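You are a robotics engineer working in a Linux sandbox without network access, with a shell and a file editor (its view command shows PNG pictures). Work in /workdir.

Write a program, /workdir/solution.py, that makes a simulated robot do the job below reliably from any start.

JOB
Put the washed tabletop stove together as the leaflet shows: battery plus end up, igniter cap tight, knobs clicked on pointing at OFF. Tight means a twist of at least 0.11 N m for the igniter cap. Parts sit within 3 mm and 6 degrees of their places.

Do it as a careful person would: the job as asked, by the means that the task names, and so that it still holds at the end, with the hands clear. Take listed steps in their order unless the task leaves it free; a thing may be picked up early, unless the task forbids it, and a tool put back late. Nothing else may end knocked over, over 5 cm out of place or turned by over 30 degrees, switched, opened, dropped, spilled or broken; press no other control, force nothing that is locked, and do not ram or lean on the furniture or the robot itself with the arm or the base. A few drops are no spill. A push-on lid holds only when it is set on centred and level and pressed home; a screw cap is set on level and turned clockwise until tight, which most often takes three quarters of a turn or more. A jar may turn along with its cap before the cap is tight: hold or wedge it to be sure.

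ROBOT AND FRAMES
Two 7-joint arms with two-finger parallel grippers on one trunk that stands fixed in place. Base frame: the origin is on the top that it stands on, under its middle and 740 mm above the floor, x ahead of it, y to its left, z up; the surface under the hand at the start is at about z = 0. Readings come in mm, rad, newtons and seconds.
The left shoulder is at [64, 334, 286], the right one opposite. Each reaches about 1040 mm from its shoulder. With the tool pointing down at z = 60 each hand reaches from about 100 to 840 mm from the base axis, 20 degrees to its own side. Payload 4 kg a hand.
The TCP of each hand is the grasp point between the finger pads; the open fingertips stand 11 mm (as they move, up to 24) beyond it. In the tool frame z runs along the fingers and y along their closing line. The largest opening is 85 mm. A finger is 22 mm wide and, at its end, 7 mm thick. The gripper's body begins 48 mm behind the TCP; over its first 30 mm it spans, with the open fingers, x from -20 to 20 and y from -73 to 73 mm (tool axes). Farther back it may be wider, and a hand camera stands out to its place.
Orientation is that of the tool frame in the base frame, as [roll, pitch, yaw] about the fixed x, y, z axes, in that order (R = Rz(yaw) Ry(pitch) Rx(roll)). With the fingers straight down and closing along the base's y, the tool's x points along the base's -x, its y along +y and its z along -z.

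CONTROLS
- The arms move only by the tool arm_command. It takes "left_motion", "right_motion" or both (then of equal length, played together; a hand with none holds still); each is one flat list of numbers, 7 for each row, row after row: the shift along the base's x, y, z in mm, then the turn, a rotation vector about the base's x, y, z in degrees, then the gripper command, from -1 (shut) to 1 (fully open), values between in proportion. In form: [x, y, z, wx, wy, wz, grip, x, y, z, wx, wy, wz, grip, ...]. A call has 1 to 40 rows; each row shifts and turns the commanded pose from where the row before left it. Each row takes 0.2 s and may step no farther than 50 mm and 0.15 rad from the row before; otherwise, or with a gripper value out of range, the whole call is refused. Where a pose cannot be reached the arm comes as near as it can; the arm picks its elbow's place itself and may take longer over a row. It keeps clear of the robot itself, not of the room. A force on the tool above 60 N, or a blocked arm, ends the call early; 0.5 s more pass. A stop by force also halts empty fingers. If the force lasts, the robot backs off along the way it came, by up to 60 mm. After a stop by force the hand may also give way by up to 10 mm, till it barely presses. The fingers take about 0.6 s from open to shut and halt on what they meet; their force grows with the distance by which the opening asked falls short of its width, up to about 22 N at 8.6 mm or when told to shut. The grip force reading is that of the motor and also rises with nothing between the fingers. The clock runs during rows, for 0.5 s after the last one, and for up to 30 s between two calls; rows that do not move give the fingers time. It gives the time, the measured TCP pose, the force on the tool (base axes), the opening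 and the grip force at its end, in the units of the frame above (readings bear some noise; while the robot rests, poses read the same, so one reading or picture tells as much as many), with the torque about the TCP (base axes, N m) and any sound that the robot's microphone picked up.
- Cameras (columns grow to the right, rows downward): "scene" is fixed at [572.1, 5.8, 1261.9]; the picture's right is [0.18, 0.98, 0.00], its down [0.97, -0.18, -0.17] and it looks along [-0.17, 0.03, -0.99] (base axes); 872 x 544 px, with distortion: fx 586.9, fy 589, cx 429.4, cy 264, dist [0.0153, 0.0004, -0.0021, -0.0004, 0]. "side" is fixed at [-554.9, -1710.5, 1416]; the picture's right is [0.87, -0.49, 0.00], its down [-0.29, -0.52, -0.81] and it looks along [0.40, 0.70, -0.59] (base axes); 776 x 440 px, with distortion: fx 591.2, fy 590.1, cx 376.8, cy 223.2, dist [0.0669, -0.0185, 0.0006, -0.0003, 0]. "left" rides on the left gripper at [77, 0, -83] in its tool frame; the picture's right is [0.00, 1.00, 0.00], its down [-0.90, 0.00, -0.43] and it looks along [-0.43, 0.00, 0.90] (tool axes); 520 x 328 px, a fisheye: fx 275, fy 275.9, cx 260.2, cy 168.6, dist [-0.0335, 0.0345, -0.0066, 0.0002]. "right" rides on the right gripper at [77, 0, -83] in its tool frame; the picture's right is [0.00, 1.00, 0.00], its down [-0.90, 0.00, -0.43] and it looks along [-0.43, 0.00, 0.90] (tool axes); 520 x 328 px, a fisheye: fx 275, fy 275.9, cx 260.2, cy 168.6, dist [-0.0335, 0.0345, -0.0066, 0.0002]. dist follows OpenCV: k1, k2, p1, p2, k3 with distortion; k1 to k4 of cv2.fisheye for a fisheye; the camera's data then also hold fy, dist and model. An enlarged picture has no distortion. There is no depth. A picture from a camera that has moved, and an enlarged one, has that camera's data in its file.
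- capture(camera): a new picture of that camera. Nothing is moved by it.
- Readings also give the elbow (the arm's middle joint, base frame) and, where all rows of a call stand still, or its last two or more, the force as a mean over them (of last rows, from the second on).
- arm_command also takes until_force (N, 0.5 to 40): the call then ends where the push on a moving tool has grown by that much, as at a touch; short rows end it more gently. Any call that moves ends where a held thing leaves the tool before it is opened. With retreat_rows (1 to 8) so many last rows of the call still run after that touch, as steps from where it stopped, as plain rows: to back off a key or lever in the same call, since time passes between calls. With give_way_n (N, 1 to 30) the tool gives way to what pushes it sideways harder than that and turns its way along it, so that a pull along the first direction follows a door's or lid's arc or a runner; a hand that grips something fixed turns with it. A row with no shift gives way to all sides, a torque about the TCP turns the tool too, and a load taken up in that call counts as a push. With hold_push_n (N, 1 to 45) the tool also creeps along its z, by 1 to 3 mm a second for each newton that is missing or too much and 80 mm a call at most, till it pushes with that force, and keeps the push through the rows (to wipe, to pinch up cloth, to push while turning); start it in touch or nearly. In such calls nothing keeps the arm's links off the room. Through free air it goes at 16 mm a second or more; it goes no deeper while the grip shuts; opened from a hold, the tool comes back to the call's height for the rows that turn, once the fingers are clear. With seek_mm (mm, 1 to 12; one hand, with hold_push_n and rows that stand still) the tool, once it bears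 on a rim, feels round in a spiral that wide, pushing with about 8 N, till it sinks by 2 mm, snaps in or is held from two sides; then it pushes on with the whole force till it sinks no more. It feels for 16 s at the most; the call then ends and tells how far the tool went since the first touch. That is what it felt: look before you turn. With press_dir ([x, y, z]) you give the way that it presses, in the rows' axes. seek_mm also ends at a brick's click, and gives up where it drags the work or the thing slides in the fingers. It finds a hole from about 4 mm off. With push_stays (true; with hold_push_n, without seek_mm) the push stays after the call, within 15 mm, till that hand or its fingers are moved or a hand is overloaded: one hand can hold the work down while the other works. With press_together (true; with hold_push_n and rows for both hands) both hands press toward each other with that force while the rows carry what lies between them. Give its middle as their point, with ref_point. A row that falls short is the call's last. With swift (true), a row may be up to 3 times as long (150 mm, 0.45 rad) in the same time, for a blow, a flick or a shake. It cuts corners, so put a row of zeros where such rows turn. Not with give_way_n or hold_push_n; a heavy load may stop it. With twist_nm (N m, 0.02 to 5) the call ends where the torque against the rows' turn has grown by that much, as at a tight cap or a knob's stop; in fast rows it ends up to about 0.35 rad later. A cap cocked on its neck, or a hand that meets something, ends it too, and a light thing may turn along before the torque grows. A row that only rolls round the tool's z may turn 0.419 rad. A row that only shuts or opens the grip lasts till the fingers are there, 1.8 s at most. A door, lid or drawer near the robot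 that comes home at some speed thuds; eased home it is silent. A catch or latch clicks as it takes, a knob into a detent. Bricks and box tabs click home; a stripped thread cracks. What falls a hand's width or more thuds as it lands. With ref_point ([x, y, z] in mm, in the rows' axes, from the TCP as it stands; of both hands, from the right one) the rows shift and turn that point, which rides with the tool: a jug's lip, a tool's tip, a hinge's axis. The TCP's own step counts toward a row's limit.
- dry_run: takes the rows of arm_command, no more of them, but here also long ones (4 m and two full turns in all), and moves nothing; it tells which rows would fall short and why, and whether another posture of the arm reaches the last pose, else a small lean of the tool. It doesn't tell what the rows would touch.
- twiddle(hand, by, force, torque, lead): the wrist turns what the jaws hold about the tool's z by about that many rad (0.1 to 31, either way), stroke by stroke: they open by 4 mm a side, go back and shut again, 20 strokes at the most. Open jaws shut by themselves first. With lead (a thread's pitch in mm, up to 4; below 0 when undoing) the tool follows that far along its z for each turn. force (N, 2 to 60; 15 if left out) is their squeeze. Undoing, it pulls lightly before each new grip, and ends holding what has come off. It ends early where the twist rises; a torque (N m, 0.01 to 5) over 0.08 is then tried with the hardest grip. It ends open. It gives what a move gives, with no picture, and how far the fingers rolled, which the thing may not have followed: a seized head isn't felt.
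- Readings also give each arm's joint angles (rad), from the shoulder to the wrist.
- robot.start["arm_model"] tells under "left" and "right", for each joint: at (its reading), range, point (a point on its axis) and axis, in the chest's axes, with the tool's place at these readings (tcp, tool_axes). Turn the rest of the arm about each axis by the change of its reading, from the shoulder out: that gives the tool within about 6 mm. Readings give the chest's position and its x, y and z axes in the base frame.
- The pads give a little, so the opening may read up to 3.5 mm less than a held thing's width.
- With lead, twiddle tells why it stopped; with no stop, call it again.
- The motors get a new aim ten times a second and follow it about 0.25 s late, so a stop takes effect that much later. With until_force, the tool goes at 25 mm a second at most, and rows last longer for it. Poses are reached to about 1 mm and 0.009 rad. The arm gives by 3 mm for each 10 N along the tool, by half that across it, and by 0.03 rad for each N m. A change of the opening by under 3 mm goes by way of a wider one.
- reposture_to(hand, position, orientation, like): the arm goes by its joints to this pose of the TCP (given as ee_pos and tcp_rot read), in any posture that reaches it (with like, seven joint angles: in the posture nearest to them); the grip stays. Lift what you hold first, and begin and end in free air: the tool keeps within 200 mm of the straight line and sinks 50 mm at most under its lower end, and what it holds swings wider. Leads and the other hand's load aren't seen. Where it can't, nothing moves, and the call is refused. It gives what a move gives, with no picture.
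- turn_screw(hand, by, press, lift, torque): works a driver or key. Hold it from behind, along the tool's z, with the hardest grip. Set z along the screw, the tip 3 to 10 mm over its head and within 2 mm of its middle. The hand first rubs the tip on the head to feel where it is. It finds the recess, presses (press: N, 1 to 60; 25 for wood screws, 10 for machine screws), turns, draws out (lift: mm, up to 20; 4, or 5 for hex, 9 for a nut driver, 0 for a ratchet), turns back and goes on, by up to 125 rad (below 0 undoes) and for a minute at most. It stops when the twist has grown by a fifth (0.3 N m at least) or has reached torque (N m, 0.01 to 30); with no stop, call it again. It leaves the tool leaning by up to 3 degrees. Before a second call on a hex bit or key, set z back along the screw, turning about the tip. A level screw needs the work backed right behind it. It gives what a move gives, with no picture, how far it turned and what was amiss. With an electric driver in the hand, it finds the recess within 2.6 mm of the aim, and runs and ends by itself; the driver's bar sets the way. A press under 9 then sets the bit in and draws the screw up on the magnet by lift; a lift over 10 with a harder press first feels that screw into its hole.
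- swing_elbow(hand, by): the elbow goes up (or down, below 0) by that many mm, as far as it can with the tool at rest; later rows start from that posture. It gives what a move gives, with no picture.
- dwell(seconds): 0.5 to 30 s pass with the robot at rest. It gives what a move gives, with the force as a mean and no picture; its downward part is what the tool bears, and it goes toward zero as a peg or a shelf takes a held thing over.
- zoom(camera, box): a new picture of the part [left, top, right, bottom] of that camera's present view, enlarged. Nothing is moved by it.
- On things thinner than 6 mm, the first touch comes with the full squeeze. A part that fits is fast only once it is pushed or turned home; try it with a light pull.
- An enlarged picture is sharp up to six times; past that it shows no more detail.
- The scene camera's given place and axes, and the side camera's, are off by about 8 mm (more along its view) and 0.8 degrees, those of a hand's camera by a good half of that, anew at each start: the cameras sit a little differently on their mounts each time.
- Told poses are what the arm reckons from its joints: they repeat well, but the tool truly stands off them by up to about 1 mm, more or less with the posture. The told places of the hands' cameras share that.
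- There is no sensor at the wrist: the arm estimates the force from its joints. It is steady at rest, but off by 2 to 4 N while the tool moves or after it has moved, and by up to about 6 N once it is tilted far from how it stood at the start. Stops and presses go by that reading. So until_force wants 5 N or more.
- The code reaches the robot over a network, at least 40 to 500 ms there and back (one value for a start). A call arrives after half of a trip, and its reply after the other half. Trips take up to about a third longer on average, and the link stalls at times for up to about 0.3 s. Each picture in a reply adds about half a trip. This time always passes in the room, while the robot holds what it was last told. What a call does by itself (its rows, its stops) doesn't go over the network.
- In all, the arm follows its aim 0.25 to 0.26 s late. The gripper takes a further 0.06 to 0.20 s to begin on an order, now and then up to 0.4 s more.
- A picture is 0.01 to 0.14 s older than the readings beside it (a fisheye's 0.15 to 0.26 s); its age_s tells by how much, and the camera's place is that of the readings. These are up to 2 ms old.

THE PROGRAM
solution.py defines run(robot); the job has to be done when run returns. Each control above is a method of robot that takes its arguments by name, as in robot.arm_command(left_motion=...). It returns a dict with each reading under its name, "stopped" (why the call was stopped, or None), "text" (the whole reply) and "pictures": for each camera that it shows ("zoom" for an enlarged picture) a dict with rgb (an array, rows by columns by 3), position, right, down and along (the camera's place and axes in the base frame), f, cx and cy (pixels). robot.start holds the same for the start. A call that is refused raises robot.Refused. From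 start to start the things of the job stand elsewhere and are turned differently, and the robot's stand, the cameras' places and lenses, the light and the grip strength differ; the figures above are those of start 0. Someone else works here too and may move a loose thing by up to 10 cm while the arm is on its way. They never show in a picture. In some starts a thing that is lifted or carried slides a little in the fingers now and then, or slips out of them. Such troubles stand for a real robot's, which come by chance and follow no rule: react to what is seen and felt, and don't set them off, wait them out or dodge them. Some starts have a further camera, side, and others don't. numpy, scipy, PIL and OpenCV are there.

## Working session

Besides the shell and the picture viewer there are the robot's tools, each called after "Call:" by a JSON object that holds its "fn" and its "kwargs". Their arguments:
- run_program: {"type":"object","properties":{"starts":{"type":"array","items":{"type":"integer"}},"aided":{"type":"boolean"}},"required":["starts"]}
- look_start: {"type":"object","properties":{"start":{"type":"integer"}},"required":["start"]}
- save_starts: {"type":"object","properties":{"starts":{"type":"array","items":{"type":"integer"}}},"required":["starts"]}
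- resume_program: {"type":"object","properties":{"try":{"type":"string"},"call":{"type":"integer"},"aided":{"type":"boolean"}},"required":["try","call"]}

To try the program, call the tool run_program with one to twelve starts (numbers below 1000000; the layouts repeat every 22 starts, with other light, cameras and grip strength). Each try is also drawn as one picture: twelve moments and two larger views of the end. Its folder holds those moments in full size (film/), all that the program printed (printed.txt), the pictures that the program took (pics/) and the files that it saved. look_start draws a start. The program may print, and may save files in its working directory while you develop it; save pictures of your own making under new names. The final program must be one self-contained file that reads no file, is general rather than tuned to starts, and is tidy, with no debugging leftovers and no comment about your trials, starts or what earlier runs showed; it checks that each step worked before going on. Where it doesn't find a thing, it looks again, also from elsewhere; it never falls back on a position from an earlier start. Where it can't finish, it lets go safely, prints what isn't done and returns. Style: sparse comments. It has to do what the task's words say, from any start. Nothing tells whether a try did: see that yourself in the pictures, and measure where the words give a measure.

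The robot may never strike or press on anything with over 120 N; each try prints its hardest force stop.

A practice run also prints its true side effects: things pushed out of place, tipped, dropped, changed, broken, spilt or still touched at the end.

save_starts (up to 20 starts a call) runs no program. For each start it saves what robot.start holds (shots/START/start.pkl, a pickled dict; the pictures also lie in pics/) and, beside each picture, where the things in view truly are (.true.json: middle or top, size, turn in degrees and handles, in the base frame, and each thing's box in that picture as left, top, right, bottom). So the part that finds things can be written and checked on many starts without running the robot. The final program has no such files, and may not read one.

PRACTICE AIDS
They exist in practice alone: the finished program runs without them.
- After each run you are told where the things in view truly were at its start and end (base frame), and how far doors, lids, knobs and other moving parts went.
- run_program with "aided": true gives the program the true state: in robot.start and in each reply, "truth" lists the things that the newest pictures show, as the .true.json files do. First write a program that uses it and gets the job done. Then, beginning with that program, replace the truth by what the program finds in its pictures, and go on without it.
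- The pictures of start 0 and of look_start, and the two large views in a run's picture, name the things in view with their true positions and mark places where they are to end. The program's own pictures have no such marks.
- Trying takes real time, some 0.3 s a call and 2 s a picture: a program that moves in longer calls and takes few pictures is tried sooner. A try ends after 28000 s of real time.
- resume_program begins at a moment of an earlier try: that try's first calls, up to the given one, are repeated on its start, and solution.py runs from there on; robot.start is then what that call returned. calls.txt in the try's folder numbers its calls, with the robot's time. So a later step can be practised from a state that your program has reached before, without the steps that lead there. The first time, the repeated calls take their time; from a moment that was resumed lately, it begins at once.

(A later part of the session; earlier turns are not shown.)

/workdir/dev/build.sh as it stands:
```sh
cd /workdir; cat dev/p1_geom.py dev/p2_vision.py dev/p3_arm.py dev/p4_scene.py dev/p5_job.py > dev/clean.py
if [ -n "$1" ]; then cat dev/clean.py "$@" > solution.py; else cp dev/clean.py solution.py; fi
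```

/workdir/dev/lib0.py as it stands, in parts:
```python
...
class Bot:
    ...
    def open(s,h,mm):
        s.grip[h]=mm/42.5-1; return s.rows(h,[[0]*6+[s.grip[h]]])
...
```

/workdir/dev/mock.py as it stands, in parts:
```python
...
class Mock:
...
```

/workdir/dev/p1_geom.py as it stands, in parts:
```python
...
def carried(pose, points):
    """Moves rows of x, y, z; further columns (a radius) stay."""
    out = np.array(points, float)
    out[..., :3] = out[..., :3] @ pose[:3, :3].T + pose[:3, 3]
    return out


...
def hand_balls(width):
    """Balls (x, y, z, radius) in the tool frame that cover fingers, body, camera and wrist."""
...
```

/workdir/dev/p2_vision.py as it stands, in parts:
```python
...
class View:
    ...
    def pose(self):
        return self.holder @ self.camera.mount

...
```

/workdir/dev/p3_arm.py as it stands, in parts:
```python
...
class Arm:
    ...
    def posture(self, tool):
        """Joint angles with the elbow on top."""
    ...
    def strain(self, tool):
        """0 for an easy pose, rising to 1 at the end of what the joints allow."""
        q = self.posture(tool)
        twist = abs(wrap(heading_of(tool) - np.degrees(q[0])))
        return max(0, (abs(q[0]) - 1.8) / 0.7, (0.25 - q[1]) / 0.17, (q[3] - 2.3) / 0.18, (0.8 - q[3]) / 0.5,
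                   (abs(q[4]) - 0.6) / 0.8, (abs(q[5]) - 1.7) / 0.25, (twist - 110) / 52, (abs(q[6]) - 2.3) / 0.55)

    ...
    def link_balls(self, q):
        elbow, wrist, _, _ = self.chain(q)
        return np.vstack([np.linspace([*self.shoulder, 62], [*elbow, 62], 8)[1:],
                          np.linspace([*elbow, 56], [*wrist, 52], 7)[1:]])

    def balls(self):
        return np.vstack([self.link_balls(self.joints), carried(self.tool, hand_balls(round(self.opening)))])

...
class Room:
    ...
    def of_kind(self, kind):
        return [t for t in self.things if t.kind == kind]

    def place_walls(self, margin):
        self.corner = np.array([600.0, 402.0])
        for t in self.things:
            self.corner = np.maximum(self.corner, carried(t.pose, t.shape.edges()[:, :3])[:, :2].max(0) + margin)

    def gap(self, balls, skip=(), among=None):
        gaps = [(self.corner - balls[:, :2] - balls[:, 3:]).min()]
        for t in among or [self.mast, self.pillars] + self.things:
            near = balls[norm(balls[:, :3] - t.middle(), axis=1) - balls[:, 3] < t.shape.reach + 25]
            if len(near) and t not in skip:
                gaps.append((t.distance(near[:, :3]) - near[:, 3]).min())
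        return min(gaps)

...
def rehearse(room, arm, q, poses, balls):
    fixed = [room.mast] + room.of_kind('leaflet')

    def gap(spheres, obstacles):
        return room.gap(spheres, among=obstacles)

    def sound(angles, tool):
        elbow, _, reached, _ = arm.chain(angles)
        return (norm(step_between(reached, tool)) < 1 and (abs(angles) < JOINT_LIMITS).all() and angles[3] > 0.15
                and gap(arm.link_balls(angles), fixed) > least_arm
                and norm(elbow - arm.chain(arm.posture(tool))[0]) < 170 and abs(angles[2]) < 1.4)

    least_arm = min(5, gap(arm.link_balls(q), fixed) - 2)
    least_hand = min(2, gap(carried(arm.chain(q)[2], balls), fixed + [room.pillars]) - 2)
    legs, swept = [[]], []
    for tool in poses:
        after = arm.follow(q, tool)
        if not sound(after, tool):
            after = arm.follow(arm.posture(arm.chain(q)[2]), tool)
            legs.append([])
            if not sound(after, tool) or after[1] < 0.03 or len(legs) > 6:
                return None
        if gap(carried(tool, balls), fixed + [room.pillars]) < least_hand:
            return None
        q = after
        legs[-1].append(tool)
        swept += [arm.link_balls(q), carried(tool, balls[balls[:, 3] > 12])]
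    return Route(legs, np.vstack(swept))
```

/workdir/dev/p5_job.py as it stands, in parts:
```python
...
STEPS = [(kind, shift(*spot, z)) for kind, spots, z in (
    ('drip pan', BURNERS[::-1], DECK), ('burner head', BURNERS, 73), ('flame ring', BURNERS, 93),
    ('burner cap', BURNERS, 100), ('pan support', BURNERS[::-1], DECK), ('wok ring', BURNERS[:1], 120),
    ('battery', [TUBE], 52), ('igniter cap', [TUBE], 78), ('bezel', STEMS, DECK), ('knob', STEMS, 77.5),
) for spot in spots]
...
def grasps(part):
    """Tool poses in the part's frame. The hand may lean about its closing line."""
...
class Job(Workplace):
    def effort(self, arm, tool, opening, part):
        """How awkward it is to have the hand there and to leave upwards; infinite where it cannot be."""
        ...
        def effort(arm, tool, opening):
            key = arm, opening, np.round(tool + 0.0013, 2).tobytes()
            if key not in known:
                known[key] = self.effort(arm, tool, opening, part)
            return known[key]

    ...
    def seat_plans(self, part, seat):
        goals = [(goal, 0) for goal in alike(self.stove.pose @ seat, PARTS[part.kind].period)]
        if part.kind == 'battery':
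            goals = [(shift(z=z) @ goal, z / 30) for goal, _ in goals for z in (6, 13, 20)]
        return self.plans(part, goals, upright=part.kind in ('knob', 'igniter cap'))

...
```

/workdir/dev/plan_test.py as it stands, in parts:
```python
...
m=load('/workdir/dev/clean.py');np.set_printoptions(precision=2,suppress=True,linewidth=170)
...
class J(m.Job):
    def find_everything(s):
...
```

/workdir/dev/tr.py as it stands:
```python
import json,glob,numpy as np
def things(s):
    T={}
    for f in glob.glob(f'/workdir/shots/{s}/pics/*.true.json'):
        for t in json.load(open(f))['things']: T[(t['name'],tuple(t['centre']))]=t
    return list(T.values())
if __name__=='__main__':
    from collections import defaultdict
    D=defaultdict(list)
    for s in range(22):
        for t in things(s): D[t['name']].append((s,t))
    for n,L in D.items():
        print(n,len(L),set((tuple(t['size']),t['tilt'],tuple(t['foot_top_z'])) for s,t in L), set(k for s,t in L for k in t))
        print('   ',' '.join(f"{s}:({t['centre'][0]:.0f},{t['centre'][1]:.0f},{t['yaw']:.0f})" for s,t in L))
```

```bash
cd /workdir; cat dev/p5_job.py; cat dev/plan_test.py; cat dev/mock.py
```

```text
# ---------------------------------------------------------------- the job

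Part = namedtuple('Part', 'width spare tip period entry')
Grasp = namedtuple('Grasp', 'tool opening cost')
Plan = namedtuple('Plan', 'cost arm part grasp goal')

# Width between the pads, spare opening, height of the fingertips, turn that changes nothing, way down onto the seat.
PARTS = {
    'drip pan': Part(5, 12, 6, 0, 26), 'burner head': Part(52, 12, 7, 360, 20), 'flame ring': Part(50, 12, 2.5, 0, 7),
    'burner cap': Part(52, 12, 3, 0, 8), 'pan support': Part(6, 14, 48, 90, 48), 'wok ring': Part(9, 14, 5, 90, 10),
    'battery': Part(14, 16, 36, 0, 38), 'igniter cap': Part(32, 12, 11, 0, 18), 'bezel': Part(46, 12, 2, 0, 20),
    'knob': Part(9, 14, 15, 360, 12),
}
STEPS = [(kind, shift(*spot, z)) for kind, spots, z in (
    ('drip pan', BURNERS[::-1], DECK), ('burner head', BURNERS, 73), ('flame ring', BURNERS, 93),
    ('burner cap', BURNERS, 100), ('pan support', BURNERS[::-1], DECK), ('wok ring', BURNERS[:1], 120),
    ('battery', [TUBE], 52), ('igniter cap', [TUBE], 78), ('bezel', STEMS, DECK), ('knob', STEMS, 77.5),
) for spot in spots]
HOVER = 65


def grip_frames(kind):
    """Where on an upright part the fingers can close; x points to the camera's side."""
    if kind == 'drip pan':
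        return [turn('z', a) @ shift(60) @ turn('z', side) for a in range(0, 360, 20) for side in (90, -90)]
    if kind == 'wok ring':
        return [turn('z', a + b) @ shift(56) @ turn('z', side) for a in AXES for b in (-22, 22) for side in (90, -90)]
    if kind == 'pan support':
        return [turn('z', a) @ shift(43) @ turn('z', side) for a in DIAGONALS for side in (0, 180)]
    if kind == 'knob':
        return [turn('z', a) for a in (90, -90)]
    return [turn('z', a) for a in range(0, 360, 15) if kind != 'burner head' or abs(wrap(a, 180)) > 35]


def grasps(part):
    """Tool poses in the part's frame. The hand may lean about its closing line."""
    rule, lying = PARTS[part.kind], abs(part.pose[2, 2]) < 0.5
    if lying:
        x, y, _ = carried(part.pose, [0, 0, 0.7 * part.shape.height])
        low = max(1.5, part.middle()[2] - 6)
        frames = [inv(part.pose) @ shift(x, y, low) @ turn('z', bearing(part.pose[:3, 2]) + a) for a in (0, 180)]
    else:
        flip = shift(z=part.shape.height) @ DOWN if part.pose[2, 2] < 0 else shift()
        frames = [flip @ frame @ shift(z=rule.tip) for frame in grip_frames(part.kind)]
    leans = (0, 12, -12, 22, -22, 32, -32, 42, -42) if part.pose[2, 2] > 0.5 else (0, 45, -45, 55, -35, 62)
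    options = []
    for lean, spare in product(leans, (rule.spare, 5)):
        corner = -8 * np.clip(lean / 35, -1, 1)
        hand = (shift(z=3 + (8 - abs(corner)) * np.sin(np.radians(abs(lean)))) @ turn('y', -lean) @ DOWN
                @ shift(-corner, 0, 3 - tip_length(rule.width)))
        cost = abs(lean) / 35 + (rule.spare - spare) / 16
        options += [Grasp(frame @ hand, rule.width + spare, cost) for frame in frames]
    return options


def alike(pose, period):
    return [pose @ turn('z', a) for a in range(0, 360, period or 15)]


def nearest_alike(pose, period, reference):
    angle = step_between(shift(), inv(pose) @ reference)[5]
    return pose @ turn('z', angle - wrap(angle, period) if period else angle)


class Job(Workplace):
    def effort(self, arm, tool, opening, part):
        """How awkward it is to have the hand there and to leave upwards; infinite where it cannot be."""
        strain = max(arm.strain(tool), arm.strain(shift(z=0.7 * HOVER) @ tool))
        if strain > 1:
            return np.inf
        balls = carried(tool, hand_balls(opening))
        body = np.vstack([balls[balls[:, 3] > 14], arm.link_balls(arm.posture(tool))]) + [0, 0, 0, 2]
        above = [carried(shift(z=z), body[:-13]) for z in (30, 60)]
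        gap = min(self.room.gap(np.vstack([balls, body, *above]), [part]), (body[:, 2] - body[:, 3]).min())
        return np.inf if gap < 0 else strain ** 2 + 1.5 * ramp(gap, 6, 0) ** 2 + 0.04 * abs(arm.posture(tool)[6])

    def plans(self, part, goals, upright=False):
        """Ways to bring the part to one of the goals (pose, cost), the easiest first."""
        known, plans = {}, []

        def effort(arm, tool, opening):
            key = arm, opening, np.round(tool + 0.0013, 2).tobytes()
            if key not in known:
                known[key] = self.effort(arm, tool, opening, part)
            return known[key]

        for arm, grasp in product(self.calibrated, sorted(grasps(part), key=lambda g: g.cost)):
            if len(plans) > 12 and grasp.cost > min(plan.cost for plan in plans) + 0.3:
                continue
            cost = grasp.cost + effort(arm, part.pose @ grasp.tool, grasp.opening)
            if cost < np.inf:
                release = PARTS[part.kind].width + 6
                ends = [(extra + effort(arm, goal @ grasp.tool, release), goal) for goal, extra in goals
                        if tilt_of(goal @ grasp.tool) > (175 if upright else 133)]
                plans += [Plan(cost + extra, arm, part, grasp, goal)
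                          for extra, goal in sorted(ends, key=lambda end: end[0])[:2] if extra < np.inf]
        return sorted(plans, key=lambda plan: plan.cost)

    def rehearsed(self, plans):
        """The first plan whose carrying part has a free way."""
        for plan in plans[:40]:
            arm, part, rule = plan.arm, plan.part, PARTS[plan.part.kind]
            start = part.pose @ plan.grasp.tool
            balls = np.vstack([hand_balls(rule.width), load_balls(part.shape, inv(plan.grasp.tool))])
            if plan_route(self.room, arm, arm.posture(start), start,
                          shift(z=rule.entry + 15) @ plan.goal @ plan.grasp.tool, balls, [part]):
                return plan
        return None

    def seat_plans(self, part, seat):
        goals = [(goal, 0) for goal in alike(self.stove.pose @ seat, PARTS[part.kind].period)]
        if part.kind == 'battery':
            goals = [(shift(z=z) @ goal, z / 30) for goal, _ in goals for z in (6, 13, 20)]
        return self.plans(part, goals, upright=part.kind in ('knob', 'igniter cap'))

    def free_spots(self, part):
        """Roomy places on the table, within the area where the parts were found."""
        room = np.min([t.distance(CELLS + [0, 0, z]) for z in (0, 60, 150) for t in
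                       (self.room.mast, self.room.pillars, *self.room.things)], 0) - part.shape.reach
        inside = np.array([cv2.pointPolygonTest(self.area, (x, y), True) for x, y, _ in CELLS])
        reach = np.min([abs(norm(CELLS[:, :2] - arm.shoulder[:2], axis=1) - 420) for arm in self.calibrated], 0)
        cost = ramp(room, 50, 15) + reach / 150 + abs(CELLS[:, 1]) / 400
        spots = []
        for i in np.argsort(cost):
            if room[i] > 15 and inside[i] > 10 and all(norm(CELLS[i, :2] - spot[:2, 3]) > 80 for spot in spots):
                spots.append(shift(*CELLS[i, :2]))
        return spots[:6]

    def relay_plan(self, part, seat=None):
        """A way to set the part down where it can be taken again for its seat."""
        for spot in self.free_spots(part):
            goals = [(goal, 0) for goal in alike(spot, 30)]
            if part.pose[2, 2] < -0.5:
                goals = [(goal @ shift(-25, 0, 7) @ turn('y', 90), 0) for goal, _ in goals]
            elif seat is not None:
                turns = goals if PARTS[part.kind].period == 360 else goals[:1]
                onward = [self.seat_plans(Thing(part.kind, goal), seat)[:1] for goal, _ in turns]
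                goals = [(goal, plans[0].cost) for (goal, _), plans in zip(goals, onward * 12) if plans]
            plan = self.rehearsed(self.plans(part, goals))
            if plan:
                return plan
        return None

    def next_move(self, kind, seat):
        """A plan and whether it ends on the seat; if not, it shifts the part or a neighbour that is in the way."""
        loose = [t for t in self.room.things if t.kind in PARTS and not t.fitted]
        parts = [t for t in loose if t.kind == kind]
        parts = [t for t in parts if t.middle()[2] > DECK] or parts
        plans = sorted((plan for part in parts for plan in self.seat_plans(part, seat)), key=lambda plan: plan.cost)
        plan = self.rehearsed(plans)
        if plan:
            return plan, True
        for part in parts:
            neighbours = sorted((t for t in loose if t is not part), key=lambda t: t.distance(part.middle()))
            for other in [part] + [t for t in neighbours[:2] if t.distance(part.middle()) < part.shape.reach + 40]:
                plan = self.relay_plan(other, seat if other is part else None)
                if plan:
                    return plan, False
        raise Trouble(f'no hand can get at the {kind}')

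    def near(self, part, distance):
        return [t for t in self.room.things if t is not part and t.kind != 'leaflet'
                and t.distance(part.middle()) < part.shape.reach + distance]

    def spot_again(self, view, thing, reach):
        """Updates the thing's pose from a close view; False if it isn't there."""
        spread = ON_LEVEL if thing.middle()[2] < DECK else (3, 3, 3, 4, 4, 10)
        found = find(view, thing.kind, [thing.pose], reach, 1, self.near(thing, 60), spread)
        if not found or found[0].score < 0.42:
            return False
        period = PARTS[thing.kind].period if thing.kind in PARTS else 0
        thing.pose = nearest_alike(found[0].pose, period, thing.pose)
        return True

    def pick(self, plan):
        _, arm, part, grasp, _ = plan
        rule = PARTS[part.kind]
        arm.width = grasp.opening
        tool = part.pose @ grasp.tool
        self.travel(arm, self.raised(arm, tool, HOVER))
        view = self.cameras[arm].look(surroundings(part, 28))
        expected = part.pose
        if not self.spot_again(view, part, 22):
            self.room.things.remove(part)
            raise Trouble(f'the {part.kind} is no longer where it was')
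        for other in self.near(part, 35):
            if other.kind != 'stove' and not other.fitted and view.inside(other.middle()):
                self.spot_again(view, other, 6)
        tool = part.pose @ grasp.tool
        if abs(step_between(expected, part.pose)).max() > 12 or self.effort(arm, tool, grasp.opening, part) == np.inf:
            return False
        arm.glide(shift(z=HOVER - 15) @ tool, shift(z=max(30, part.shape.height - rule.tip + 5)) @ tool, mm=20, rest=1)
        arm.glide(tool, mm=5, until_force=8)
        if arm.tool[2, 3] > tool[2, 3] + 2.5:
            raise Trouble(f'the fingers met something at the {part.kind}')
        arm.grip(0)
        if abs(arm.opening - rule.width) > 3.5:
            arm.grip(grasp.opening)
            raise Trouble(f'the fingers missed the {part.kind}')
        self.held = arm, part, inv(arm.tool) @ part.pose
        arm.glide(shift(z=PARTS[part.kind].entry + 10 if part.middle()[2] > DECK else 24) @ arm.tool, mm=12)
        self.check_hold()
        return True

    def raised(self, arm, tool, height):
        return next((shift(z=z) @ tool for z in np.linspace(height, 0, 8) if arm.strain(shift(z=z) @ tool) < 1.1), tool)

    def check_hold(self):
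        arm, part, grip = self.held
        part.pose = arm.tool @ grip
        if arm.opening < max(2, PARTS[part.kind].width - 7):
            raise Trouble(f'the {part.kind} slipped out of the fingers')

    def sight_load(self, view):
        """Measures how the part lies in the fingers, where it may have slid."""
        arm, part, grip = self.held
        part.pose = arm.tool @ grip
        pads = arm.tool @ shift(z=tip_length(arm.opening) - 6)
        slid = [pads @ shift(x, 0, z) @ turn('y', pitch) @ inv(pads) @ part.pose
                for x, z, pitch in product(np.arange(-12, 12.1, 1.5), np.arange(-4.5, 12.1, 1.5), range(-24, 25, 3))]
        edges = moved_edges(inv(part.pose), view.own_edges(part))
        options = []
        for pose in [part.pose, *best_poses(view, slid, edges[::len(edges) // 120 + 1], blur=0.7)[:12:4]]:
            option = Thing(part.kind, pose)
            fit([view], [option], (2, 2, 1.5, 2, 2, 3), 2.5)
            option.score = appraise(view, option) + (0.04 if not options else 0)
            options.append(option)
        best = max(options, key=lambda option: option.score)
        if best.score < 0.35:
            raise Trouble(f'the {part.kind} does not lie in the fingers as it should')
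        part.pose = best.pose
        self.held = arm, part, inv(arm.tool) @ part.pose

    def sight_stove(self, view, part):
        """The stove's pose as this view has it, which cancels the arm's own small error there."""
        group = [Thing(t.kind, t.pose) for t in self.room.things if t is self.stove or t.fitted]
        group.sort(key=lambda t: t.kind != 'stove')
        fit([view], group, (0.7, 0.7, 0.3, 0.01, 0.01, 0.05), 1.8, [part])
        return group[0].pose

    def lower(self, plan, seat):
        """Carries the held part to its goal and lowers it till it bears; gives how far short it stays."""
        arm, part, grip = self.held
        rule, goal = PARTS[part.kind], plan.goal
        entry = rule.entry if seat is not None else 8
        self.travel(arm, self.raised(arm, shift(z=entry + 5) @ goal @ inv(grip), 20), part)
        self.check_hold()
        view = self.cameras[arm].look(np.vstack([surroundings(part, 10), surroundings(Thing(part.kind, goal), 22)]))
        self.sight_load(view)
        if seat is not None:
            goal = self.sight_stove(view, part) @ inv(self.stove.pose) @ goal
        tool = nearest_alike(goal, rule.period, part.pose) @ inv(self.held[2])
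        arm.glide(shift(z=entry + 4) @ tool, mm=12, rest=2)
        arm.glide(shift(z=entry + 1) @ tool, shift(z=-1.5) @ tool, mm=4.5, until_force=8)
        self.check_hold()
        if seat is not None and arm.tool[2, 3] - tool[2, 3] > SHORT_OF_HOME.get(part.kind, 1.8):
            arm.rows([np.zeros(6)] * 3, hold_push_n=10, seek_mm=3, press_dir=[0, 0, -1])
            self.check_hold()
        return arm.tool[2, 3] - tool[2, 3]

    def let_go(self):
        arm, part, grip = self.held
        part.pose, self.held = arm.tool @ grip, None
        arm.grip(arm.opening + 8)
        arm.glide(shift(z=15) @ arm.tool, self.raised(arm, arm.tool, HOVER), mm=25, rest=2)

    def click_on(self, arm):
        arm.rows([np.zeros(6)] * 8, hold_push_n=25)

    def screw_on(self, arm):
        arm.call('twiddle', hand=arm.name, by=12, force=20, torque=0.2, lead=2)

    def is_seated(self, arm, part, seat):
        view = self.cameras[arm].look(surroundings(part, 25))
        home = nearest_alike(self.sight_stove(view, part) @ seat, PARTS[part.kind].period, part.pose)
        others, options = self.near(part, 60), [Thing(part.kind, home), Thing(part.kind, part.pose)]
        for option in options:
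            fit([view], [option], (1, 1, 1, 1.5, 1.5, 5), 2, others)
            option.score = appraise(view, option, others)
        best = options[options[1].score > options[0].score + 0.05]
        part.pose = best.pose
        off = step_between(home, best.pose)
        return best.score > 0.4 and norm(off[:3]) < 2.2 and norm(off[3:5]) < 3.5 and (
            abs(off[5]) < 4 or not PARTS[part.kind].period)

    def attempt(self, kind, seat):
        if self.missing():
            self.unseen[:] = True
            self.survey(lambda: not self.missing())
        plan, final = self.next_move(kind, seat)
        if not self.pick(plan):
            return False
        self.lower(plan, seat if final else None)
        if final and kind == 'knob':
            self.click_on(plan.arm)
        if final and kind == 'igniter cap':
            self.screw_on(plan.arm)
        self.let_go()
        if final and self.is_seated(plan.arm, plan.part, seat):
            plan.part.pose = nearest_alike(self.stove.pose @ seat, PARTS[kind].period, plan.part.pose)
            plan.part.fitted, plan.part.score = True, 9
        return plan.part.fitted

    def work(self):
        self.held = None
        self.find_everything()
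        for kind, seat in STEPS:
            for _ in range(3):
                if self.attempt(kind, seat):
                    break


SHORT_OF_HOME = {'knob': 6, 'igniter cap': 10}


def run(robot):
    Job(robot).work()
import sys,time,numpy as np
sys.path.insert(0,'/workdir/dev')
from mock import *
m=load('/workdir/dev/clean.py');np.set_printoptions(precision=2,suppress=True,linewidth=170)
N={'tabletop stove':'stove','knob bezel':'bezel','stove knob':'knob'}
import os
EX=pickle.load(open('/workdir/dev/layouts.pkl','rb')) if os.path.exists('/workdir/dev/layouts.pkl') else {}
class V:
    def inside(s,p): return False
m.Camera.look=lambda s,p:V()
class J(m.Job):
    def find_everything(s):
        if s.n in EX: s.room.things=[m.Thing(k,p) for k,p in EX[s.n]]
        else:
          for t in s.robot.start['truth']:
            P=m.shift(*t['centre'][:2])@m.turn('z',t['yaw'])
            if t['tilt']: P=P@m.turn('z',-90)@m.shift(-25,0,7)@m.turn('y',90)
            s.room.things.append(m.Thing(N.get(t['name'],t['name']),P))
          st=s.room.of_kind('stove')[0];back=m.carried(st.pose,st.shape.marks[:,:3])[:,0].max()
          s.room.things.append(m.Thing('leaflet',m.shift(max(back+25,520),st.pose[1,3])@m.turn('y',-60)))
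        for t in s.room.things: t.score=1
        s.stove=s.room.of_kind('stove')[0];s.room.place_walls(25);s.calibrated=s.arms;s.untangle()
        s.area=m.cv2.convexHull(np.float32([t.middle()[:2] for t in s.room.things if t.kind!='leaflet']))
    def missing(s,trust=0): return []
    def spot_again(s,*a): return True
    def sight_load(s,v): pass
    def sight_stove(s,v,p): return s.stove.pose
    def is_seated(s,*a): return True
    def click_on(s,*a): pass
    def screw_on(s,*a): pass
    def check_all(s): pass
    def pick(s,plan):
        s.robot.hold=m.PARTS[plan.part.kind].width
        T=plan.part.pose@plan.grasp.tool;lean=180-m.tilt_of(T)
        s.log.append('%s%s:%s%.1f%s%s'%('' if plan.goal[2,3]>20 else '**',plan.part.kind.split()[-1][:3],plan.arm.name[0].upper(),plan.cost,'/%d'%round(lean) if lean>1 else '','n' if plan.grasp.opening-s.robot.hold<8 else ''))
        return super().pick(plan)
for n in (map(int,sys.argv[1:]) if sys.argv[1:] else range(22)):
    r=Mock(m,n);j=J(r);j.n=n;j.log=[];t0=time.time();j.held=None;j.find_everything()
    try:
        for kind,seat in m.STEPS:
            if not [t for t in j.room.of_kind(kind) if not t.fitted]: continue
            for _ in range(4):
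                if j.attempt(kind,seat): break
            else: j.log.append('FAIL')
    except m.Trouble as e: j.log.append('TROUBLE %s'%e)
    print(n,'t=%d cpu=%d repos=%d'%(r.rd['time_s'],time.time()-t0,r.repos),' '.join(j.log),flush=True)
import sys,pickle,numpy as np,importlib.util
from scipy.spatial.transform import Rotation as Rot
sys.path.insert(0,'/workdir/dev')
from tr import things
def load(f='/workdir/solution.py'):
    sp=importlib.util.spec_from_file_location('sol',f);m=importlib.util.module_from_spec(sp);sys.modules['sol']=m;sp.loader.exec_module(m);return m
class Mock:
    class Refused(Exception): pass
    def __init__(s,m,n):
        s.m=m;s.start=pickle.load(open(f'/workdir/shots/{n}/start.pkl','rb'));s.start['truth']=things(n)
        s.rd={k:v for k,v in s.start.items() if k!='pictures'};s.rd['text']='';s.rd['stopped']=None;s.arms={h:m.Arm(s,s.rd,h) for h in ('left','right')};s.calls=0;s.swings=0;s.repos=0
    def put(s,h,q,T):
        a=s.arms[h];s.rd[h+'_joint angles']=q*a.signs;s.rd[h+'_ee_pos']=T[:3,3];s.rd[h+'_tcp_rot']=Rot.from_matrix(T[:3,:3]).as_euler('xyz')
        if (abs(q)>[3.05,2.19,3.05,2.53,3.05,2.04,3.05]).any() or q[3]<.04: print('!!LIMIT',h,q.round(2))
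        g=s.m.gap_between(s.arms['left'].balls(),s.arms['right'].balls())
        if g<10: print('!!ARMS',round(g))
    def arm_command(s,left_motion=None,right_motion=None,**k):
        h='left' if left_motion else 'right';a=s.arms[h];s.calls+=1
        for r in np.reshape(left_motion or right_motion,(-1,7)):
            assert np.linalg.norm(r[:3])<=50 and np.linalg.norm(r[3:6])<=8.59 and abs(r[6])<=1
            T=s.m.nudged(a.tool,r[:6]);s.put(h,a.follow(a.joints,T),T);s.rd['time_s']+=.2;s.rd[h+'_opening']=(r[6]+1)*42.5 or s.hold
        s.rd['time_s']+=.7;return s.rd
    def swing_elbow(s,hand,by):
        a=s.arms[hand];s.put(hand,a.posture(a.tool),a.tool);s.swings+=1;s.rd['time_s']+=2;return s.rd
    def reposture_to(s,hand,position,orientation,like):
        a=s.arms[hand];s.put(hand,np.array(like)*a.signs,s.m.pose_of(position,Rot.from_euler('xyz',orientation).as_matrix()));s.repos+=1;s.rd['time_s']+=6;return s.rd
    def zoom(s,camera,box): return dict(pictures=dict(zoom=dict(rgb=np.zeros((8,8,3),'u1'))))
if __name__=='__main__':
    m=load();m.run(Mock(m,int(sys.argv[1])))
```

```bash
cd /workdir; bash dev/build.sh; cat > dev/d1.py <<'EOF'
import sys
sys.argv=sys.argv[:1]
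src=open('/workdir/dev/plan_test.py').read().split('for n in (map')[0]
exec(src)
r=Mock(m,0);j=J(r);j.n=0;j.log=[];j.held=None;j.find_everything()
print(j.room.corner,[(t.kind,t.pose[:2,3]) for t in j.room.things])
kind,seat=m.STEPS[0]
for part in j.room.of_kind(kind):
    pl=j.seat_plans(part,seat)
    print(len(pl),[round(p.cost,2) for p in pl[:5]])
    for arm in j.arms:
        g=m.grasps(part)[0]
        T=part.pose@g.tool
        print(T, arm.strain(T),arm.posture(T), j.effort(arm,T,g.opening,part))
        b=m.carried(T,m.hand_balls(g.opening)); print(j.room.gap(b,[part]), j.room.gap(arm.link_balls(arm.posture(T))))
EOF
python3 dev/d1.py
```

```text
[710.95 732.98] [('stove', array([329., 124.])), ('drip pan', array([242., 618.])), ('burner head', array([122., -79.])), ('flame ring', array([ 454., -165.])), ('burner cap', array([ 330., -150.])), ('pan support', array([194., 444.])), ('bezel', array([ 117., -451.])), ('drip pan', array([443., 646.])), ('burner head', array([ 192., -236.])), ('flame ring', array([ 367., -248.])), ('burner cap', array([ 470., -256.])), ('pan support', array([429., 459.])), ('bezel', array([ 441., -443.])), ('wok ring', array([ 621., -205.])), ('battery', array([ 438., -340.])), ('knob', array([ 256., -351.])), ('leaflet', array([520., 124.]))]
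0 []
[[ -0.05   1.     0.   301.92]
 [  1.     0.05   0.   621.14]
 [  0.     0.    -1.    29.82]
 [  0.     0.     0.     1.  ]] 0 [ 0.88  0.63  0.    2.08 -0.    0.43 -0.75] inf
7.95371314198178 -72.68074968456938
[[ -0.05   1.     0.   301.92]
 [  1.     0.05   0.   621.14]
 [  0.     0.    -1.    29.82]
 [  0.     0.     0.     1.  ]] 1.6 [ 1.32  1.52  0.    0.    0.    1.63 -0.3 ] inf
7.95371314198178 -53.9749126498476
0 []
[[  0.92  -0.39  -0.   419.56]
 [ -0.39  -0.92  -0.   590.77]
 [  0.     0.    -1.    29.82]
 [  0.     0.     0.     1.  ]] 0 [0.63 0.71 0.   1.86 0.   0.57 1.03] inf
35.03373279887731 -74.7055072270553
[[  0.92  -0.39  -0.   419.56]
 [ -0.39  -0.92  -0.   590.77]
 [  0.     0.    -1.    29.82]
 [  0.     0.     0.     1.  ]] 1.6 [1.2  1.52 0.   0.   0.   1.62 1.6 ] inf
35.03373279887731 -53.97364599822257
```

```bash
cd /workdir; python3 - <<'EOF'
import re
s=open('dev/p5_job.py').read()
old=s[s.index("        balls = carried(tool, hand_balls(opening))\n"):s.index("        return np.inf if gap < 0")]
new='''        balls = carried(tool, hand_balls(opening))
        body = balls[balls[:, 3] > 14] + [0, 0, 0, 2]
        gap = min(self.room.gap(np.vstack([balls, *(body + [0, 0, z, 0] for z in (0, 30, 60))]), [part]),
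                  self.room.gap(arm.link_balls(arm.posture(tool)), among=self.room.tall_things()) - 8,
                  (body[:, 2] - body[:, 3]).min())
'''
s=s.replace(old,new);open('dev/p5_job.py','w').write(s)
s=open('dev/p3_arm.py').read()
s=s.replace('''    def place_walls(self''','''    def tall_things(self):
        return [self.mast] + self.of_kind('leaflet')

    def place_walls(self''').replace("fixed = [room.mast] + room.of_kind('leaflet')","fixed = room.tall_things()")
open('dev/p3_arm.py','w').write(s)
EOF
bash dev/build.sh; (timeout 550 python3 dev/plan_test.py 0 2 4 6 8 10 > /tmp/a.txt 2>&1 &  timeout 550 python3 dev/plan_test.py 1 3 5 7 9 11 > /tmp/b.txt 2>&1; wait); cat /tmp/a.txt /tmp/b.txt
```

```text
0 t=391 cpu=10 repos=1 pan:L0.0 pan:L0.0 hea:L0.0 hea:L0.1 rin:R0.0 rin:L0.0 cap:R0.1 cap:R0.1 sup:L0.0 sup:L0.5/12 rin:R0.2 bat:R0.3 bez:R0.4 bez:R1.3/32 **kno:L0.5/12 kno:R0.1
!!ARMS -1
!!ARMS -1
!!ARMS -1
!!ARMS 3
!!ARMS 5
!!ARMS 5
!!ARMS 5
!!ARMS 5
!!ARMS 5
!!ARMS 5
!!ARMS 6
!!ARMS 7
!!ARMS 7
!!ARMS 5
!!ARMS 5
!!ARMS 5
!!ARMS 5
!!ARMS 5
!!ARMS -1
!!ARMS -3
2 t=374 cpu=12 repos=1 pan:L0.0 pan:L0.6/22 hea:R0.0 hea:R0.4/12 rin:R0.0 rin:L0.0 cap:R0.1 cap:L0.1 sup:L0.0 sup:R0.0 rin:R0.1 bat:R0.3 bez:R0.7/12 bez:R1.3/32 kno:R0.1
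4 t=375 cpu=16 repos=1 pan:L0.0 pan:R0.0 hea:R0.1 hea:R0.4/12 rin:R0.3/12 rin:L0.4/12 cap:L0.2 cap:R0.1 sup:L0.0 sup:L0.1 rin:R0.2 bat:R2.5/45 bez:R1.1/12 bez:R1.0/22 **kno:R0.1 kno:L0.0
6 t=365 cpu=10 repos=0 pan:L0.0 pan:L0.0 hea:L0.1 hea:L0.5/12 rin:L0.0 rin:R0.0 cap:L0.1 cap:L0.1 sup:L0.0 sup:L0.2 rin:L0.2 bat:R0.3 bez:L0.9/12 bez:L0.4 **kno:L0.8 kno:R0.7
8 t=350 cpu=10 repos=0 pan:L0.0 pan:L0.0 hea:L0.0 hea:L0.1 rin:L0.0 rin:R0.0 cap:L0.2 cap:L0.1 sup:L0.0 sup:L0.6/12 rin:L0.2 bat:R0.3 bez:R0.6 bez:L0.4 kno:R0.4
10 t=97 cpu=2 repos=1 pan:L0.0 pan:L0.0 hea:R0.4/12 hea:R1.9/42n rin:L0.1 TROUBLE the left arm finds no free way
1 t=375 cpu=11 repos=0 pan:L0.0 pan:L0.0 hea:R0.4/12 hea:R0.1 rin:L0.0 rin:L0.0 cap:L0.2 cap:R0.1 sup:L0.0 sup:L0.1 rin:L0.2 bat:R0.3 bez:L1.0/12 bez:L0.4 **kno:L0.4 kno:R0.3
3 t=290 cpu=8 repos=2 pan:L0.0 pan:L0.0 hea:L0.1 hea:L0.1 rin:L0.2 rin:R0.0 cap:L0.4 cap:L0.1 sup:L0.0 sup:L0.1 rin:R0.2 bat:R0.3 bez:R0.4 bez:L0.4 TROUBLE the left arm finds no free way
5 t=373 cpu=12 repos=1 pan:L0.0 pan:L0.0 hea:L0.1 hea:L0.4/12 rin:L0.0 rin:R1.2/32 cap:R0.1 cap:R0.1 sup:L0.0 sup:R0.3 rin:R0.1 bat:R0.6/12 bez:R0.4 bez:R0.7/12 **kno:L1.2/22 kno:R0.4
7 t=407 cpu=13 repos=0 pan:L0.0 pan:L0.1 hea:L0.4/12 hea:L0.7/12 rin:R0.0 rin:L0.0 cap:R0.1 cap:L0.1 sup:L0.0 sup:L0.4/12 rin:R0.1 bat:R0.7/12 bez:R0.7/12 bez:L0.4 **kno:L0.3 kno:R0.1
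9 t=311 cpu=8 repos=0 pan:L0.0 pan:L0.0 hea:L0.2 hea:L0.1 rin:R0.0 rin:L0.0 cap:R0.1 cap:L0.1 sup:L0.0 sup:L0.5/12 rin:R0.1 bat:R0.3 bez:R0.8/12 bez:L0.4 TROUBLE the left arm finds no free way
!!ARMS 7
!!ARMS -30
!!ARMS -30
!!ARMS -30
!!ARMS -27
!!ARMS -19
!!ARMS -19
!!ARMS -16
!!ARMS -14
!!ARMS -13
!!ARMS -13
!!ARMS -13
!!ARMS -12
!!ARMS -12
!!ARMS -13
!!ARMS -16
!!ARMS -16
!!ARMS -16
!!ARMS -16
!!ARMS -30
!!ARMS -44
!!ARMS -5
11 t=341 cpu=14 repos=0 pan:L0.0 pan:L0.4/12 hea:L0.1 hea:R0.9/32 rin:R0.0 rin:R0.4/12 cap:L0.1 cap:R0.1 sup:R0.0 sup:L0.0 rin:R0.1 bat:R0.6/12 bez:R0.4 bez:L0.7/12 kno:R0.9
```

```bash
cd /workdir; df -h . /tmp; du -sh runs; ls runs; ls runs/008_start0 | head -20; ls runs/008_start0/pics | head -12; head -c 1500 runs/008_start0/calls.txt; cat dev/vt.py; cat dev/tr.py; cat dev/mont.py; free -g
```

```text
Filesystem      Size  Used Avail Use% Mounted on
/dev/vda        252G  1.7G   80G   3% /
/dev/vda        252G  1.7G   80G   3% /
150M	runs
002_start1
004_start0
005_start0
006_start0
007_start14
007_start2
007_start4
008_start0
calls.txt
film
film.png
pics
printed.txt
solution.py
z_000_pan_look.pkl
z_000_pan_look.png
z_001_pan_held.pkl
z_001_pan_held.png
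z_002_pan_over.pkl
z_002_pan_over.png
z_003_pan_done.pkl
z_003_pan_done.png
z_004_head_look.pkl
z_004_head_look.png
z_005_head_held.pkl
z_005_head_held.png
z_006_head_over.pkl
z_006_head_over.png
000_left.json
000_left.png
000_right.json
000_right.png
000_scene.json
000_scene.png
000_side.json
000_side.png
009_zoom.json
009_zoom.png
014_zoom.json
014_zoom.png
1 5.7 s arm_command
2 10.7 s arm_command
3 12.3 s swing_elbow
4 13.2 s swing_elbow
5 15.8 s arm_command
6 15.9 s zoom
7 16.9 s arm_command
8 17.8 s arm_command
9 19.0 s arm_command
10 20.7 s arm_command
11 20.8 s zoom
12 24.6 s arm_command
13 24.7 s zoom
14 25.9 s arm_command
15 28.1 s arm_command
16 29.1 s arm_command
17 30.4 s arm_command
18 30.5 s zoom
19 34.3 s arm_command
20 38.8 s arm_command
21 38.8 s zoom
22 39.9 s arm_command
23 40.7 s arm_command
24 42.2 s arm_command
25 43.9 s arm_command
26 44.0 s zoom
27 47.7 s arm_command
28 47.7 s zoom
29 48.9 s arm_command
30 50.9 s arm_command
31 52.3 s arm_command
32 53.6 s arm_command
33 53.7 s zoom
34 56.4 s arm_command
35 56.4 s zoom
36 57.5 s arm_command
37 58.4 s arm_command
38 60.0 s arm_command
39 61.8 s arm_command
40 61.8 s zoom
41 64.5 s arm_command
42 64.5 s zoom
43 65.8 s arm_command
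44 66.9 s arm_command
45 67.9 s arm_command
46 69.3 s arm_command
47 69.3 s zoom
48 72.2 s arm_command
49 72.2 s zoom
50 73.2 s arm_command
51 74.1 s arm_command
52 75.8 s arm_command
53 77.5 s arm_command
54 77.6 s zoom
55 80.4 s arm_command
56 80.5 s zoom
57 81.7 s arm_command
58 82.9 s arm_command
59 84.0 s arm_command
60 85.4 s arm_command
61 85.4 s zoom
62 88.7 s arm_command
63 92.6 s arm_command
64 92.6 s zoom
65 93.6 s arm_command
66 94.5 s arm_command
67 95.5 s arm_command
68 97.3 s arm_command
69 97.3 s zoom
70 100.2 s arm_command
71 100.2 s zoom
72 101.5 s arm_command
73 103.6 s arm_command
74 104.8 s arm_command
75 106.2 simport pickle,glob,sys,time
exec(open('/workdir/dev/p1_geom.py').read()+open('/workdir/dev/p2_vision.py').read())
np.set_printoptions(precision=2,suppress=True,linewidth=170)
N={'tabletop stove':'stove','knob bezel':'bezel','stove knob':'knob'}
MOUNT=shift(77,0,-83)@turn('y',-25.45)@turn('z',90)
class Cam:
    def __init__(s,m=None): s.mount=shift() if m is None else m.copy(); s.table_tone=np.log(np.array([150,105,70.])+12)
def told(d): return pose_of(d['position'],np.array([d['right'],d['down'],d['along']]).T)
def wood(v):
    t=v.log[::4,::4].reshape(-1,3);w=t[:,0]-t[:,1];y=t[:,1]-t[:,2];m=(w>.15)&(w<.6)&(y>.12)&(y<.7)
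    return np.median(t[m],0) if m.sum()>200 else None
def hv(f,cam=None):
    f=glob.glob(f+'*.png')[0][:-4];d=pickle.load(open(f+'.pkl','rb'));d['rgb']=cv2.imread(f+'.png')[...,::-1]
    tool=d['tool'] if 'tool' in d else pose_of(d['tcp'],d['Rt'])
    v=View(cam or Cam(MOUNT),d,tool,[Thing('fingers',tool,finger_shape(min(85,d['opening'])))]);v.d=d;v.name=f
    return v
def draw(v,things,others=(),k=1,gam=.7,label=True):
    im=cv2.resize(((np.clip(v.rgb,0,255)/255.)**gam*255).astype('u1'),None,fx=k,fy=k,interpolation=cv2.INTER_CUBIC)
    for t in things:
        e=v.own_edges(t);e=e[v.in_sight(e[:,:3],[o for o in others if o is not t])]
        if not len(e): continue
        al=max(1,.45*v.scale(t.middle()));o,c,_=v.edge_offsets(e,al+.5)
        for u,g in zip(v.project(e[:,:3]),(abs(o)<al)&(c>.2)):
            cv2.circle(im,tuple(np.round(((u+.5)*k-.5)*16).astype(int).tolist()),10,(0,255,0) if g else (255,0,255),-1,cv2.LINE_AA,4)
        if label: cv2.putText(im,'%s %.2f'%(t.kind.split()[-1],t.score),tuple((v.project(t.middle())*k+[15,-15]).astype(int).tolist()),0,.45,(0,255,255),1)
    return im
def grid(ims,cols,out='/workdir/pics/m.png'):
    H=max(i.shape[0] for i in ims);W=max(i.shape[1] for i in ims);ims=[np.pad(i,((0,H-i.shape[0]),(0,W-i.shape[1]),(0,0))) for i in ims]
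    while len(ims)%cols: ims.append(0*ims[0])
    cv2.imwrite(out,np.vstack([np.hstack(ims[i:i+cols]) for i in range(0,len(ims),cols)])[...,::-1])
def desc(t): return '%-12s %s yaw %.1f tilt %.1f score %.2f'%(t.kind,t.pose[:3,3].round(1),yaw_of(t.pose),tilt_of(t.pose),t.score)
import json,glob,numpy as np
def things(s):
    T={}
    for f in glob.glob(f'/workdir/shots/{s}/pics/*.true.json'):
        for t in json.load(open(f))['things']: T[(t['name'],tuple(t['centre']))]=t
    return list(T.values())
if __name__=='__main__':
    from collections import defaultdict
    D=defaultdict(list)
    for s in range(22):
        for t in things(s): D[t['name']].append((s,t))
    for n,L in D.items():
        print(n,len(L),set((tuple(t['size']),t['tilt'],tuple(t['foot_top_z'])) for s,t in L), set(k for s,t in L for k in t))
        print('   ',' '.join(f"{s}:({t['centre'][0]:.0f},{t['centre'][1]:.0f},{t['yaw']:.0f})" for s,t in L))
import sys,cv2,numpy as np
# mont.py out cols size [rot] files...
out,cols,size=sys.argv[1],int(sys.argv[2]),int(sys.argv[3]);fs=sys.argv[4:]
rot=False;gam=1
if fs[0]=='rot': rot=True;fs=fs[1:]
if fs[0]=='gam': gam=0.6;fs=fs[1:]
ims=[]
for f in fs:
    im=cv2.imread(f)
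    if rot: im=im[::-1,::-1].copy()
    if gam!=1: im=((im/255.)**gam*255).astype('u1')
    s=size/im.shape[1]
    if s!=1: im=cv2.resize(im,None,fx=s,fy=s,interpolation=cv2.INTER_AREA if s<1 else cv2.INTER_CUBIC)
    cv2.putText(im,f.split('/')[-1][:-4],(3,14),0,0.45,(0,255,255),1)
    ims.append(im)
H=max(i.shape[0] for i in ims)
ims=[np.pad(i,((0,H-i.shape[0]),(0,size-i.shape[1]),(0,0))) for i in ims]
while len(ims)%cols: ims.append(0*ims[0])
cv2.imwrite(out,np.vstack([np.hstack(ims[i:i+cols]) for i in range(0,len(ims),cols)]))
               total        used        free      shared  buff/cache   available
Mem:               3           0           3           0           0           3
Swap:              0           0           0
```

```bash
cd /workdir; cat dev/e3.py; cat runs/008_start0/printed.txt | head -30; ls runs/008_start0/pics | tail -4; cat runs/008_start0/pics/$(ls runs/008_start0/pics | grep json | tail -1)
```

```text
import pickle
def run(robot):
    rd=dict(robot.start)
    if 'left_ee_pos' not in rd: rd.update(robot.dwell(seconds=.5))
    L,R=Arm(robot,rd,'left'),Arm(robot,rd,'right')
    room=Room(); N={'tabletop stove':'stove','knob bezel':'bezel','stove knob':'knob'}
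    for t in robot.start['truth']:
        room.things.append(Thing(N.get(t['name'],t['name']),shift(*t['centre'][:2])@turn('z',t['yaw'])))
    room.things.append(Thing('leaflet',shift(550,124)@turn('y',-60)))
    S=room.of_kind('stove')[0].pose
    n=[0]
    def show(a,tag):
        print(tag,rd['time_s'],a.reading('ee_pos'),'F',a.reading('contact_force'),'T',a.reading('wrist_torque'),'op',a.opening,a.reading('grip_force'),'q',a.joints.round(2),rd['stopped'])
    def keep(c,name,a=None,r=None):
        c=dict(c)
        if a: c['tool']=a.tool;c['opening']=a.opening;c['hand']=a.name;c['Rt']=a.tool[:3,:3]
        c['truth']=r.get('truth')
        cv2.imwrite(f'z_{n[0]:03d}_{name}.png',c.pop('rgb')[...,::-1]);pickle.dump(c,open(f'z_{n[0]:03d}_{name}.pkl','wb'));n[0]+=1
    def hz(a,name,kind=None,box=(110,28,410,328)):
        r=robot.zoom(camera=a.name,box=list(box));keep(r['pictures']['zoom'],name,a,r)
        for t in r.get('truth') or []:
            if N.get(t['name'],t['name'])==kind: print('   truth',t['centre'],t['yaw'],t['tilt'],t['foot_top_z'])
    def go(a,goal,skip=(),extra=None):
        b=hand_balls(round(a.width))
        if extra is not None: b=np.vstack([b,extra])
        rt=plan_route(room,a,a.joints,a.tool,goal,b,skip)
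        if not rt: print('no route',goal[:3,3]); raise Trouble
        for i,leg in enumerate(rt[0]):
            if i: a.call('swing_elbow',hand=a.name,by=300);show(a,'swing');print(rd['text'][:150])
            if leg: a.glide(*leg,rest=2)
        print('   predicted',rt[1].round(2),'got',a.joints.round(2))
    def do(a,th,G,opening,goal,drop,name,hook=None):
        T=th.pose@G; a.width=opening
        go(a,shift(z=70)@T);hz(a,name+'_look')
        a.glide(shift(z=8)@T);a.glide(T,until_force=10);show(a,name+' down')
        a.grip(0);show(a,'grip');Tg=a.tool
        a.glide(shift(z=50)@T,rest=4);show(a,'lifted');hz(a,name+'_held',th.kind)
        P=goal@G; ex=carried(inv(G),np.c_[around(th.shape.radius-5,5,16),np.full(16,5)])
        go(a,shift(z=drop+25)@P,[th],ex);hz(a,name+'_over',th.kind)
        a.glide(shift(z=drop+3)@P,rest=2)
        a.glide(shift(z=-2)@P,mm=4,until_force=8);show(a,'set %s'%P[:3,3].round(1));print(rd['text'][:260])
        if a.tool[2,3]>P[2,3]+2.5:
            a.rows([np.zeros(6)]*3,hold_push_n=10,seek_mm=4);show(a,'seek');print(rd['text'][:360])
        if hook: hook(a)
        a.grip(opening);a.glide(shift(z=70)@a.tool,rest=2);hz(a,name+'_done',th.kind)
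        th.pose=goal
    def G(x,y,tip,width,heading): return shift(x,y,tip+tip_length(width))@turn('z',heading)@DOWN
    def near(kind,x,y): return min(room.of_kind(kind),key=lambda t:norm(t.pose[:2,3]-[x,y]))
    try:
        go(L,L.polar_pose(0,380,200));go(R,R.polar_pose(-20,380,200))
        L.call('swing_elbow',hand='left',by=300);show(L,'swing');print(rd['text'][:300])
        R.call('swing_elbow',hand='right',by=300);show(R,'swing');print(rd['text'][:300])
        B=S@shift(*BURNERS[0]);B0=shift(*B[:3,3])
        t=near('drip pan',443,646);t.pose=shift(*t.pose[:3,3])
        do(L,t,G(0,-60.75,6,2.5,0),20,B0@shift(z=70),24,'pan')
        go(L,L.polar_pose(55,320,170))
        t=near('burner head',192,-236)
        t=near('flame ring',367,-248);t.pose=shift(*t.pose[:3,3])@turn('z',40)
        h=near('burner head',122,-79)
        do(R,h,G(0,0,8,50,180),66,S@shift(*BURNERS[1],74),20,'head')
        do(R,t,G(0,0,3,50,0),66,S@shift(*BURNERS[1],95.5)@turn('z',130),6,'ring')
        t=near('burner cap',470,-256);t.pose=shift(*t.pose[:3,3])@turn('z',30)
        do(R,t,G(0,0,4.5,52,0),68,S@shift(*BURNERS[1],104.5)@turn('z',130),6,'cap')
        go(R,R.polar_pose(0,380,200))
        t=near('pan support',429,459);t.pose=t.pose@turn('z',-90)
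        do(L,t,turn('z',-45)@G(42,0,47,5.8,0),24,B@turn('z',90)@shift(z=70),24,'sup')
        go(L,L.polar_pose(55,320,170))
        t=near('wok ring',621,-205)
        do(R,t,turn('z',-112.5)@G(54.2,0,4,7.5,90),26,B@turn('z',90)@shift(z=124),8,'wok')
        t=near('battery',438,-340);t.pose=shift(*t.pose[:3,3])@turn('z',30)
        do(R,t,G(0,0,40,14,0),34,S@shift(*TUBE,52)@turn('z',150),40,'bat')
    except Trouble: pass
   predicted [-0.74  0.46  1.03  1.88 -0.45  1.06  0.47] got [-0.74  0.41  1.01  1.91 -0.4   1.05  0.45]
   predicted [-0.35  0.29 -0.    1.88  0.    0.96 -0.  ] got [-0.33  0.29 -0.03  1.88  0.01  0.96 -0.01]
swing 12.3 [440.1 329.9 200.7] F [0.1 0.1 1.7] T [ 0.19 -0.12  0.03] op 85.0 0.1 q [-0.46  0.32  0.6   1.9  -0.22  0.99  0.24] None
time_s: 12.3
left_ee_pos: [440.1, 329.9, 200.7]
left_tcp_rot: [3.138, 0.002, -0.005]
left_contact_force: [0.1, 0.1, 1.7]
left_wrist_torque: [0.19, -0.12, 0.03]
left_opening: 85.2
left_grip_force: 0.1
left_joint angles: [0.456, 0.318, 0.597, 1.897, -0.215, 0.99, 0.241]
left_elbow: [184.2, 276.0, 684.
swing 13.2 [ 416.7 -459.6  199.9] F [-1.2 -1.6  0.5] T [ 0.22 -0.27  0.06] op 85.0 0.0 q [-0.33  0.29 -0.03  1.88  0.01  0.97 -0.01] None
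time_s: 13.2
left_ee_pos: [440.0, 329.8, 200.6]
left_tcp_rot: [3.138, 0.002, -0.005]
left_contact_force: [0.0, -0.1, 1.4]
left_wrist_torque: [0.2, -0.14, 0.01]
left_opening: 85.2
left_grip_force: 0.0
left_joint angles: [0.457, 0.318, 0.597, 1.897, -0.215, 0.99, 0.241]
left_elbow: [184.2, 276.0, 684.
   predicted [ 0.26  0.65  0.51  1.76 -0.41  0.84  0.95] got [ 0.26  0.63  0.49  1.78 -0.39  0.82  0.94]
pan down 17.8 [443.1 585.3  29.7] F [-0.9 -0.1  2. ] T [ 0.11 -0.07 -0.13] op 19.9 0.1 q [ 0.33  0.76  0.4   1.81 -0.46  0.67  1.  ] None
grip 19.0 [443.1 585.3  29.7] F [-0.9 -0.5  2.6] T [ 0.15  0.1  -0.09] op 4.8 19.7 q [ 0.33  0.76  0.4   1.81 -0.46  0.67  1.  ] None
lifted 20.7 [442.9 584.9  79.5] F [-0.5  0.4  0.3] T [ 0.02 -0.06  0.03] op 5.2 19.8 q [ 0.27  0.67  0.48  1.78 -0.42  0.79  0.96] None
   truth [242.0, 618.0, 8.0] 3.0 0 [0.0, 16.0]
   truth [443.0, 644.0, 58.0] -113.0 0 [49.0, 66.0]
   predicted [-0.95  0.34  0.58  2.09 -0.26  0.78 -0.21] got [-0.92  0.32  0.54  2.11 -0.23  0.77 -0.23]
   truth [242.0, 618.0, 8.0] 3.0 0 [0.0, 16.0]
122_zoom.json
122_zoom.png
127_zoom.json
127_zoom.png
{"position": [275.9, 189.9, 267.5], "right": [0.8731, -0.4874, -0.0062], "down": [-0.4371, -0.7885, 0.4328], "along": [-0.2159, -0.3752, -0.9015], "f": 366.4, "cx": 260.2, "cy": 239.4, "age_s": 0.187}
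```

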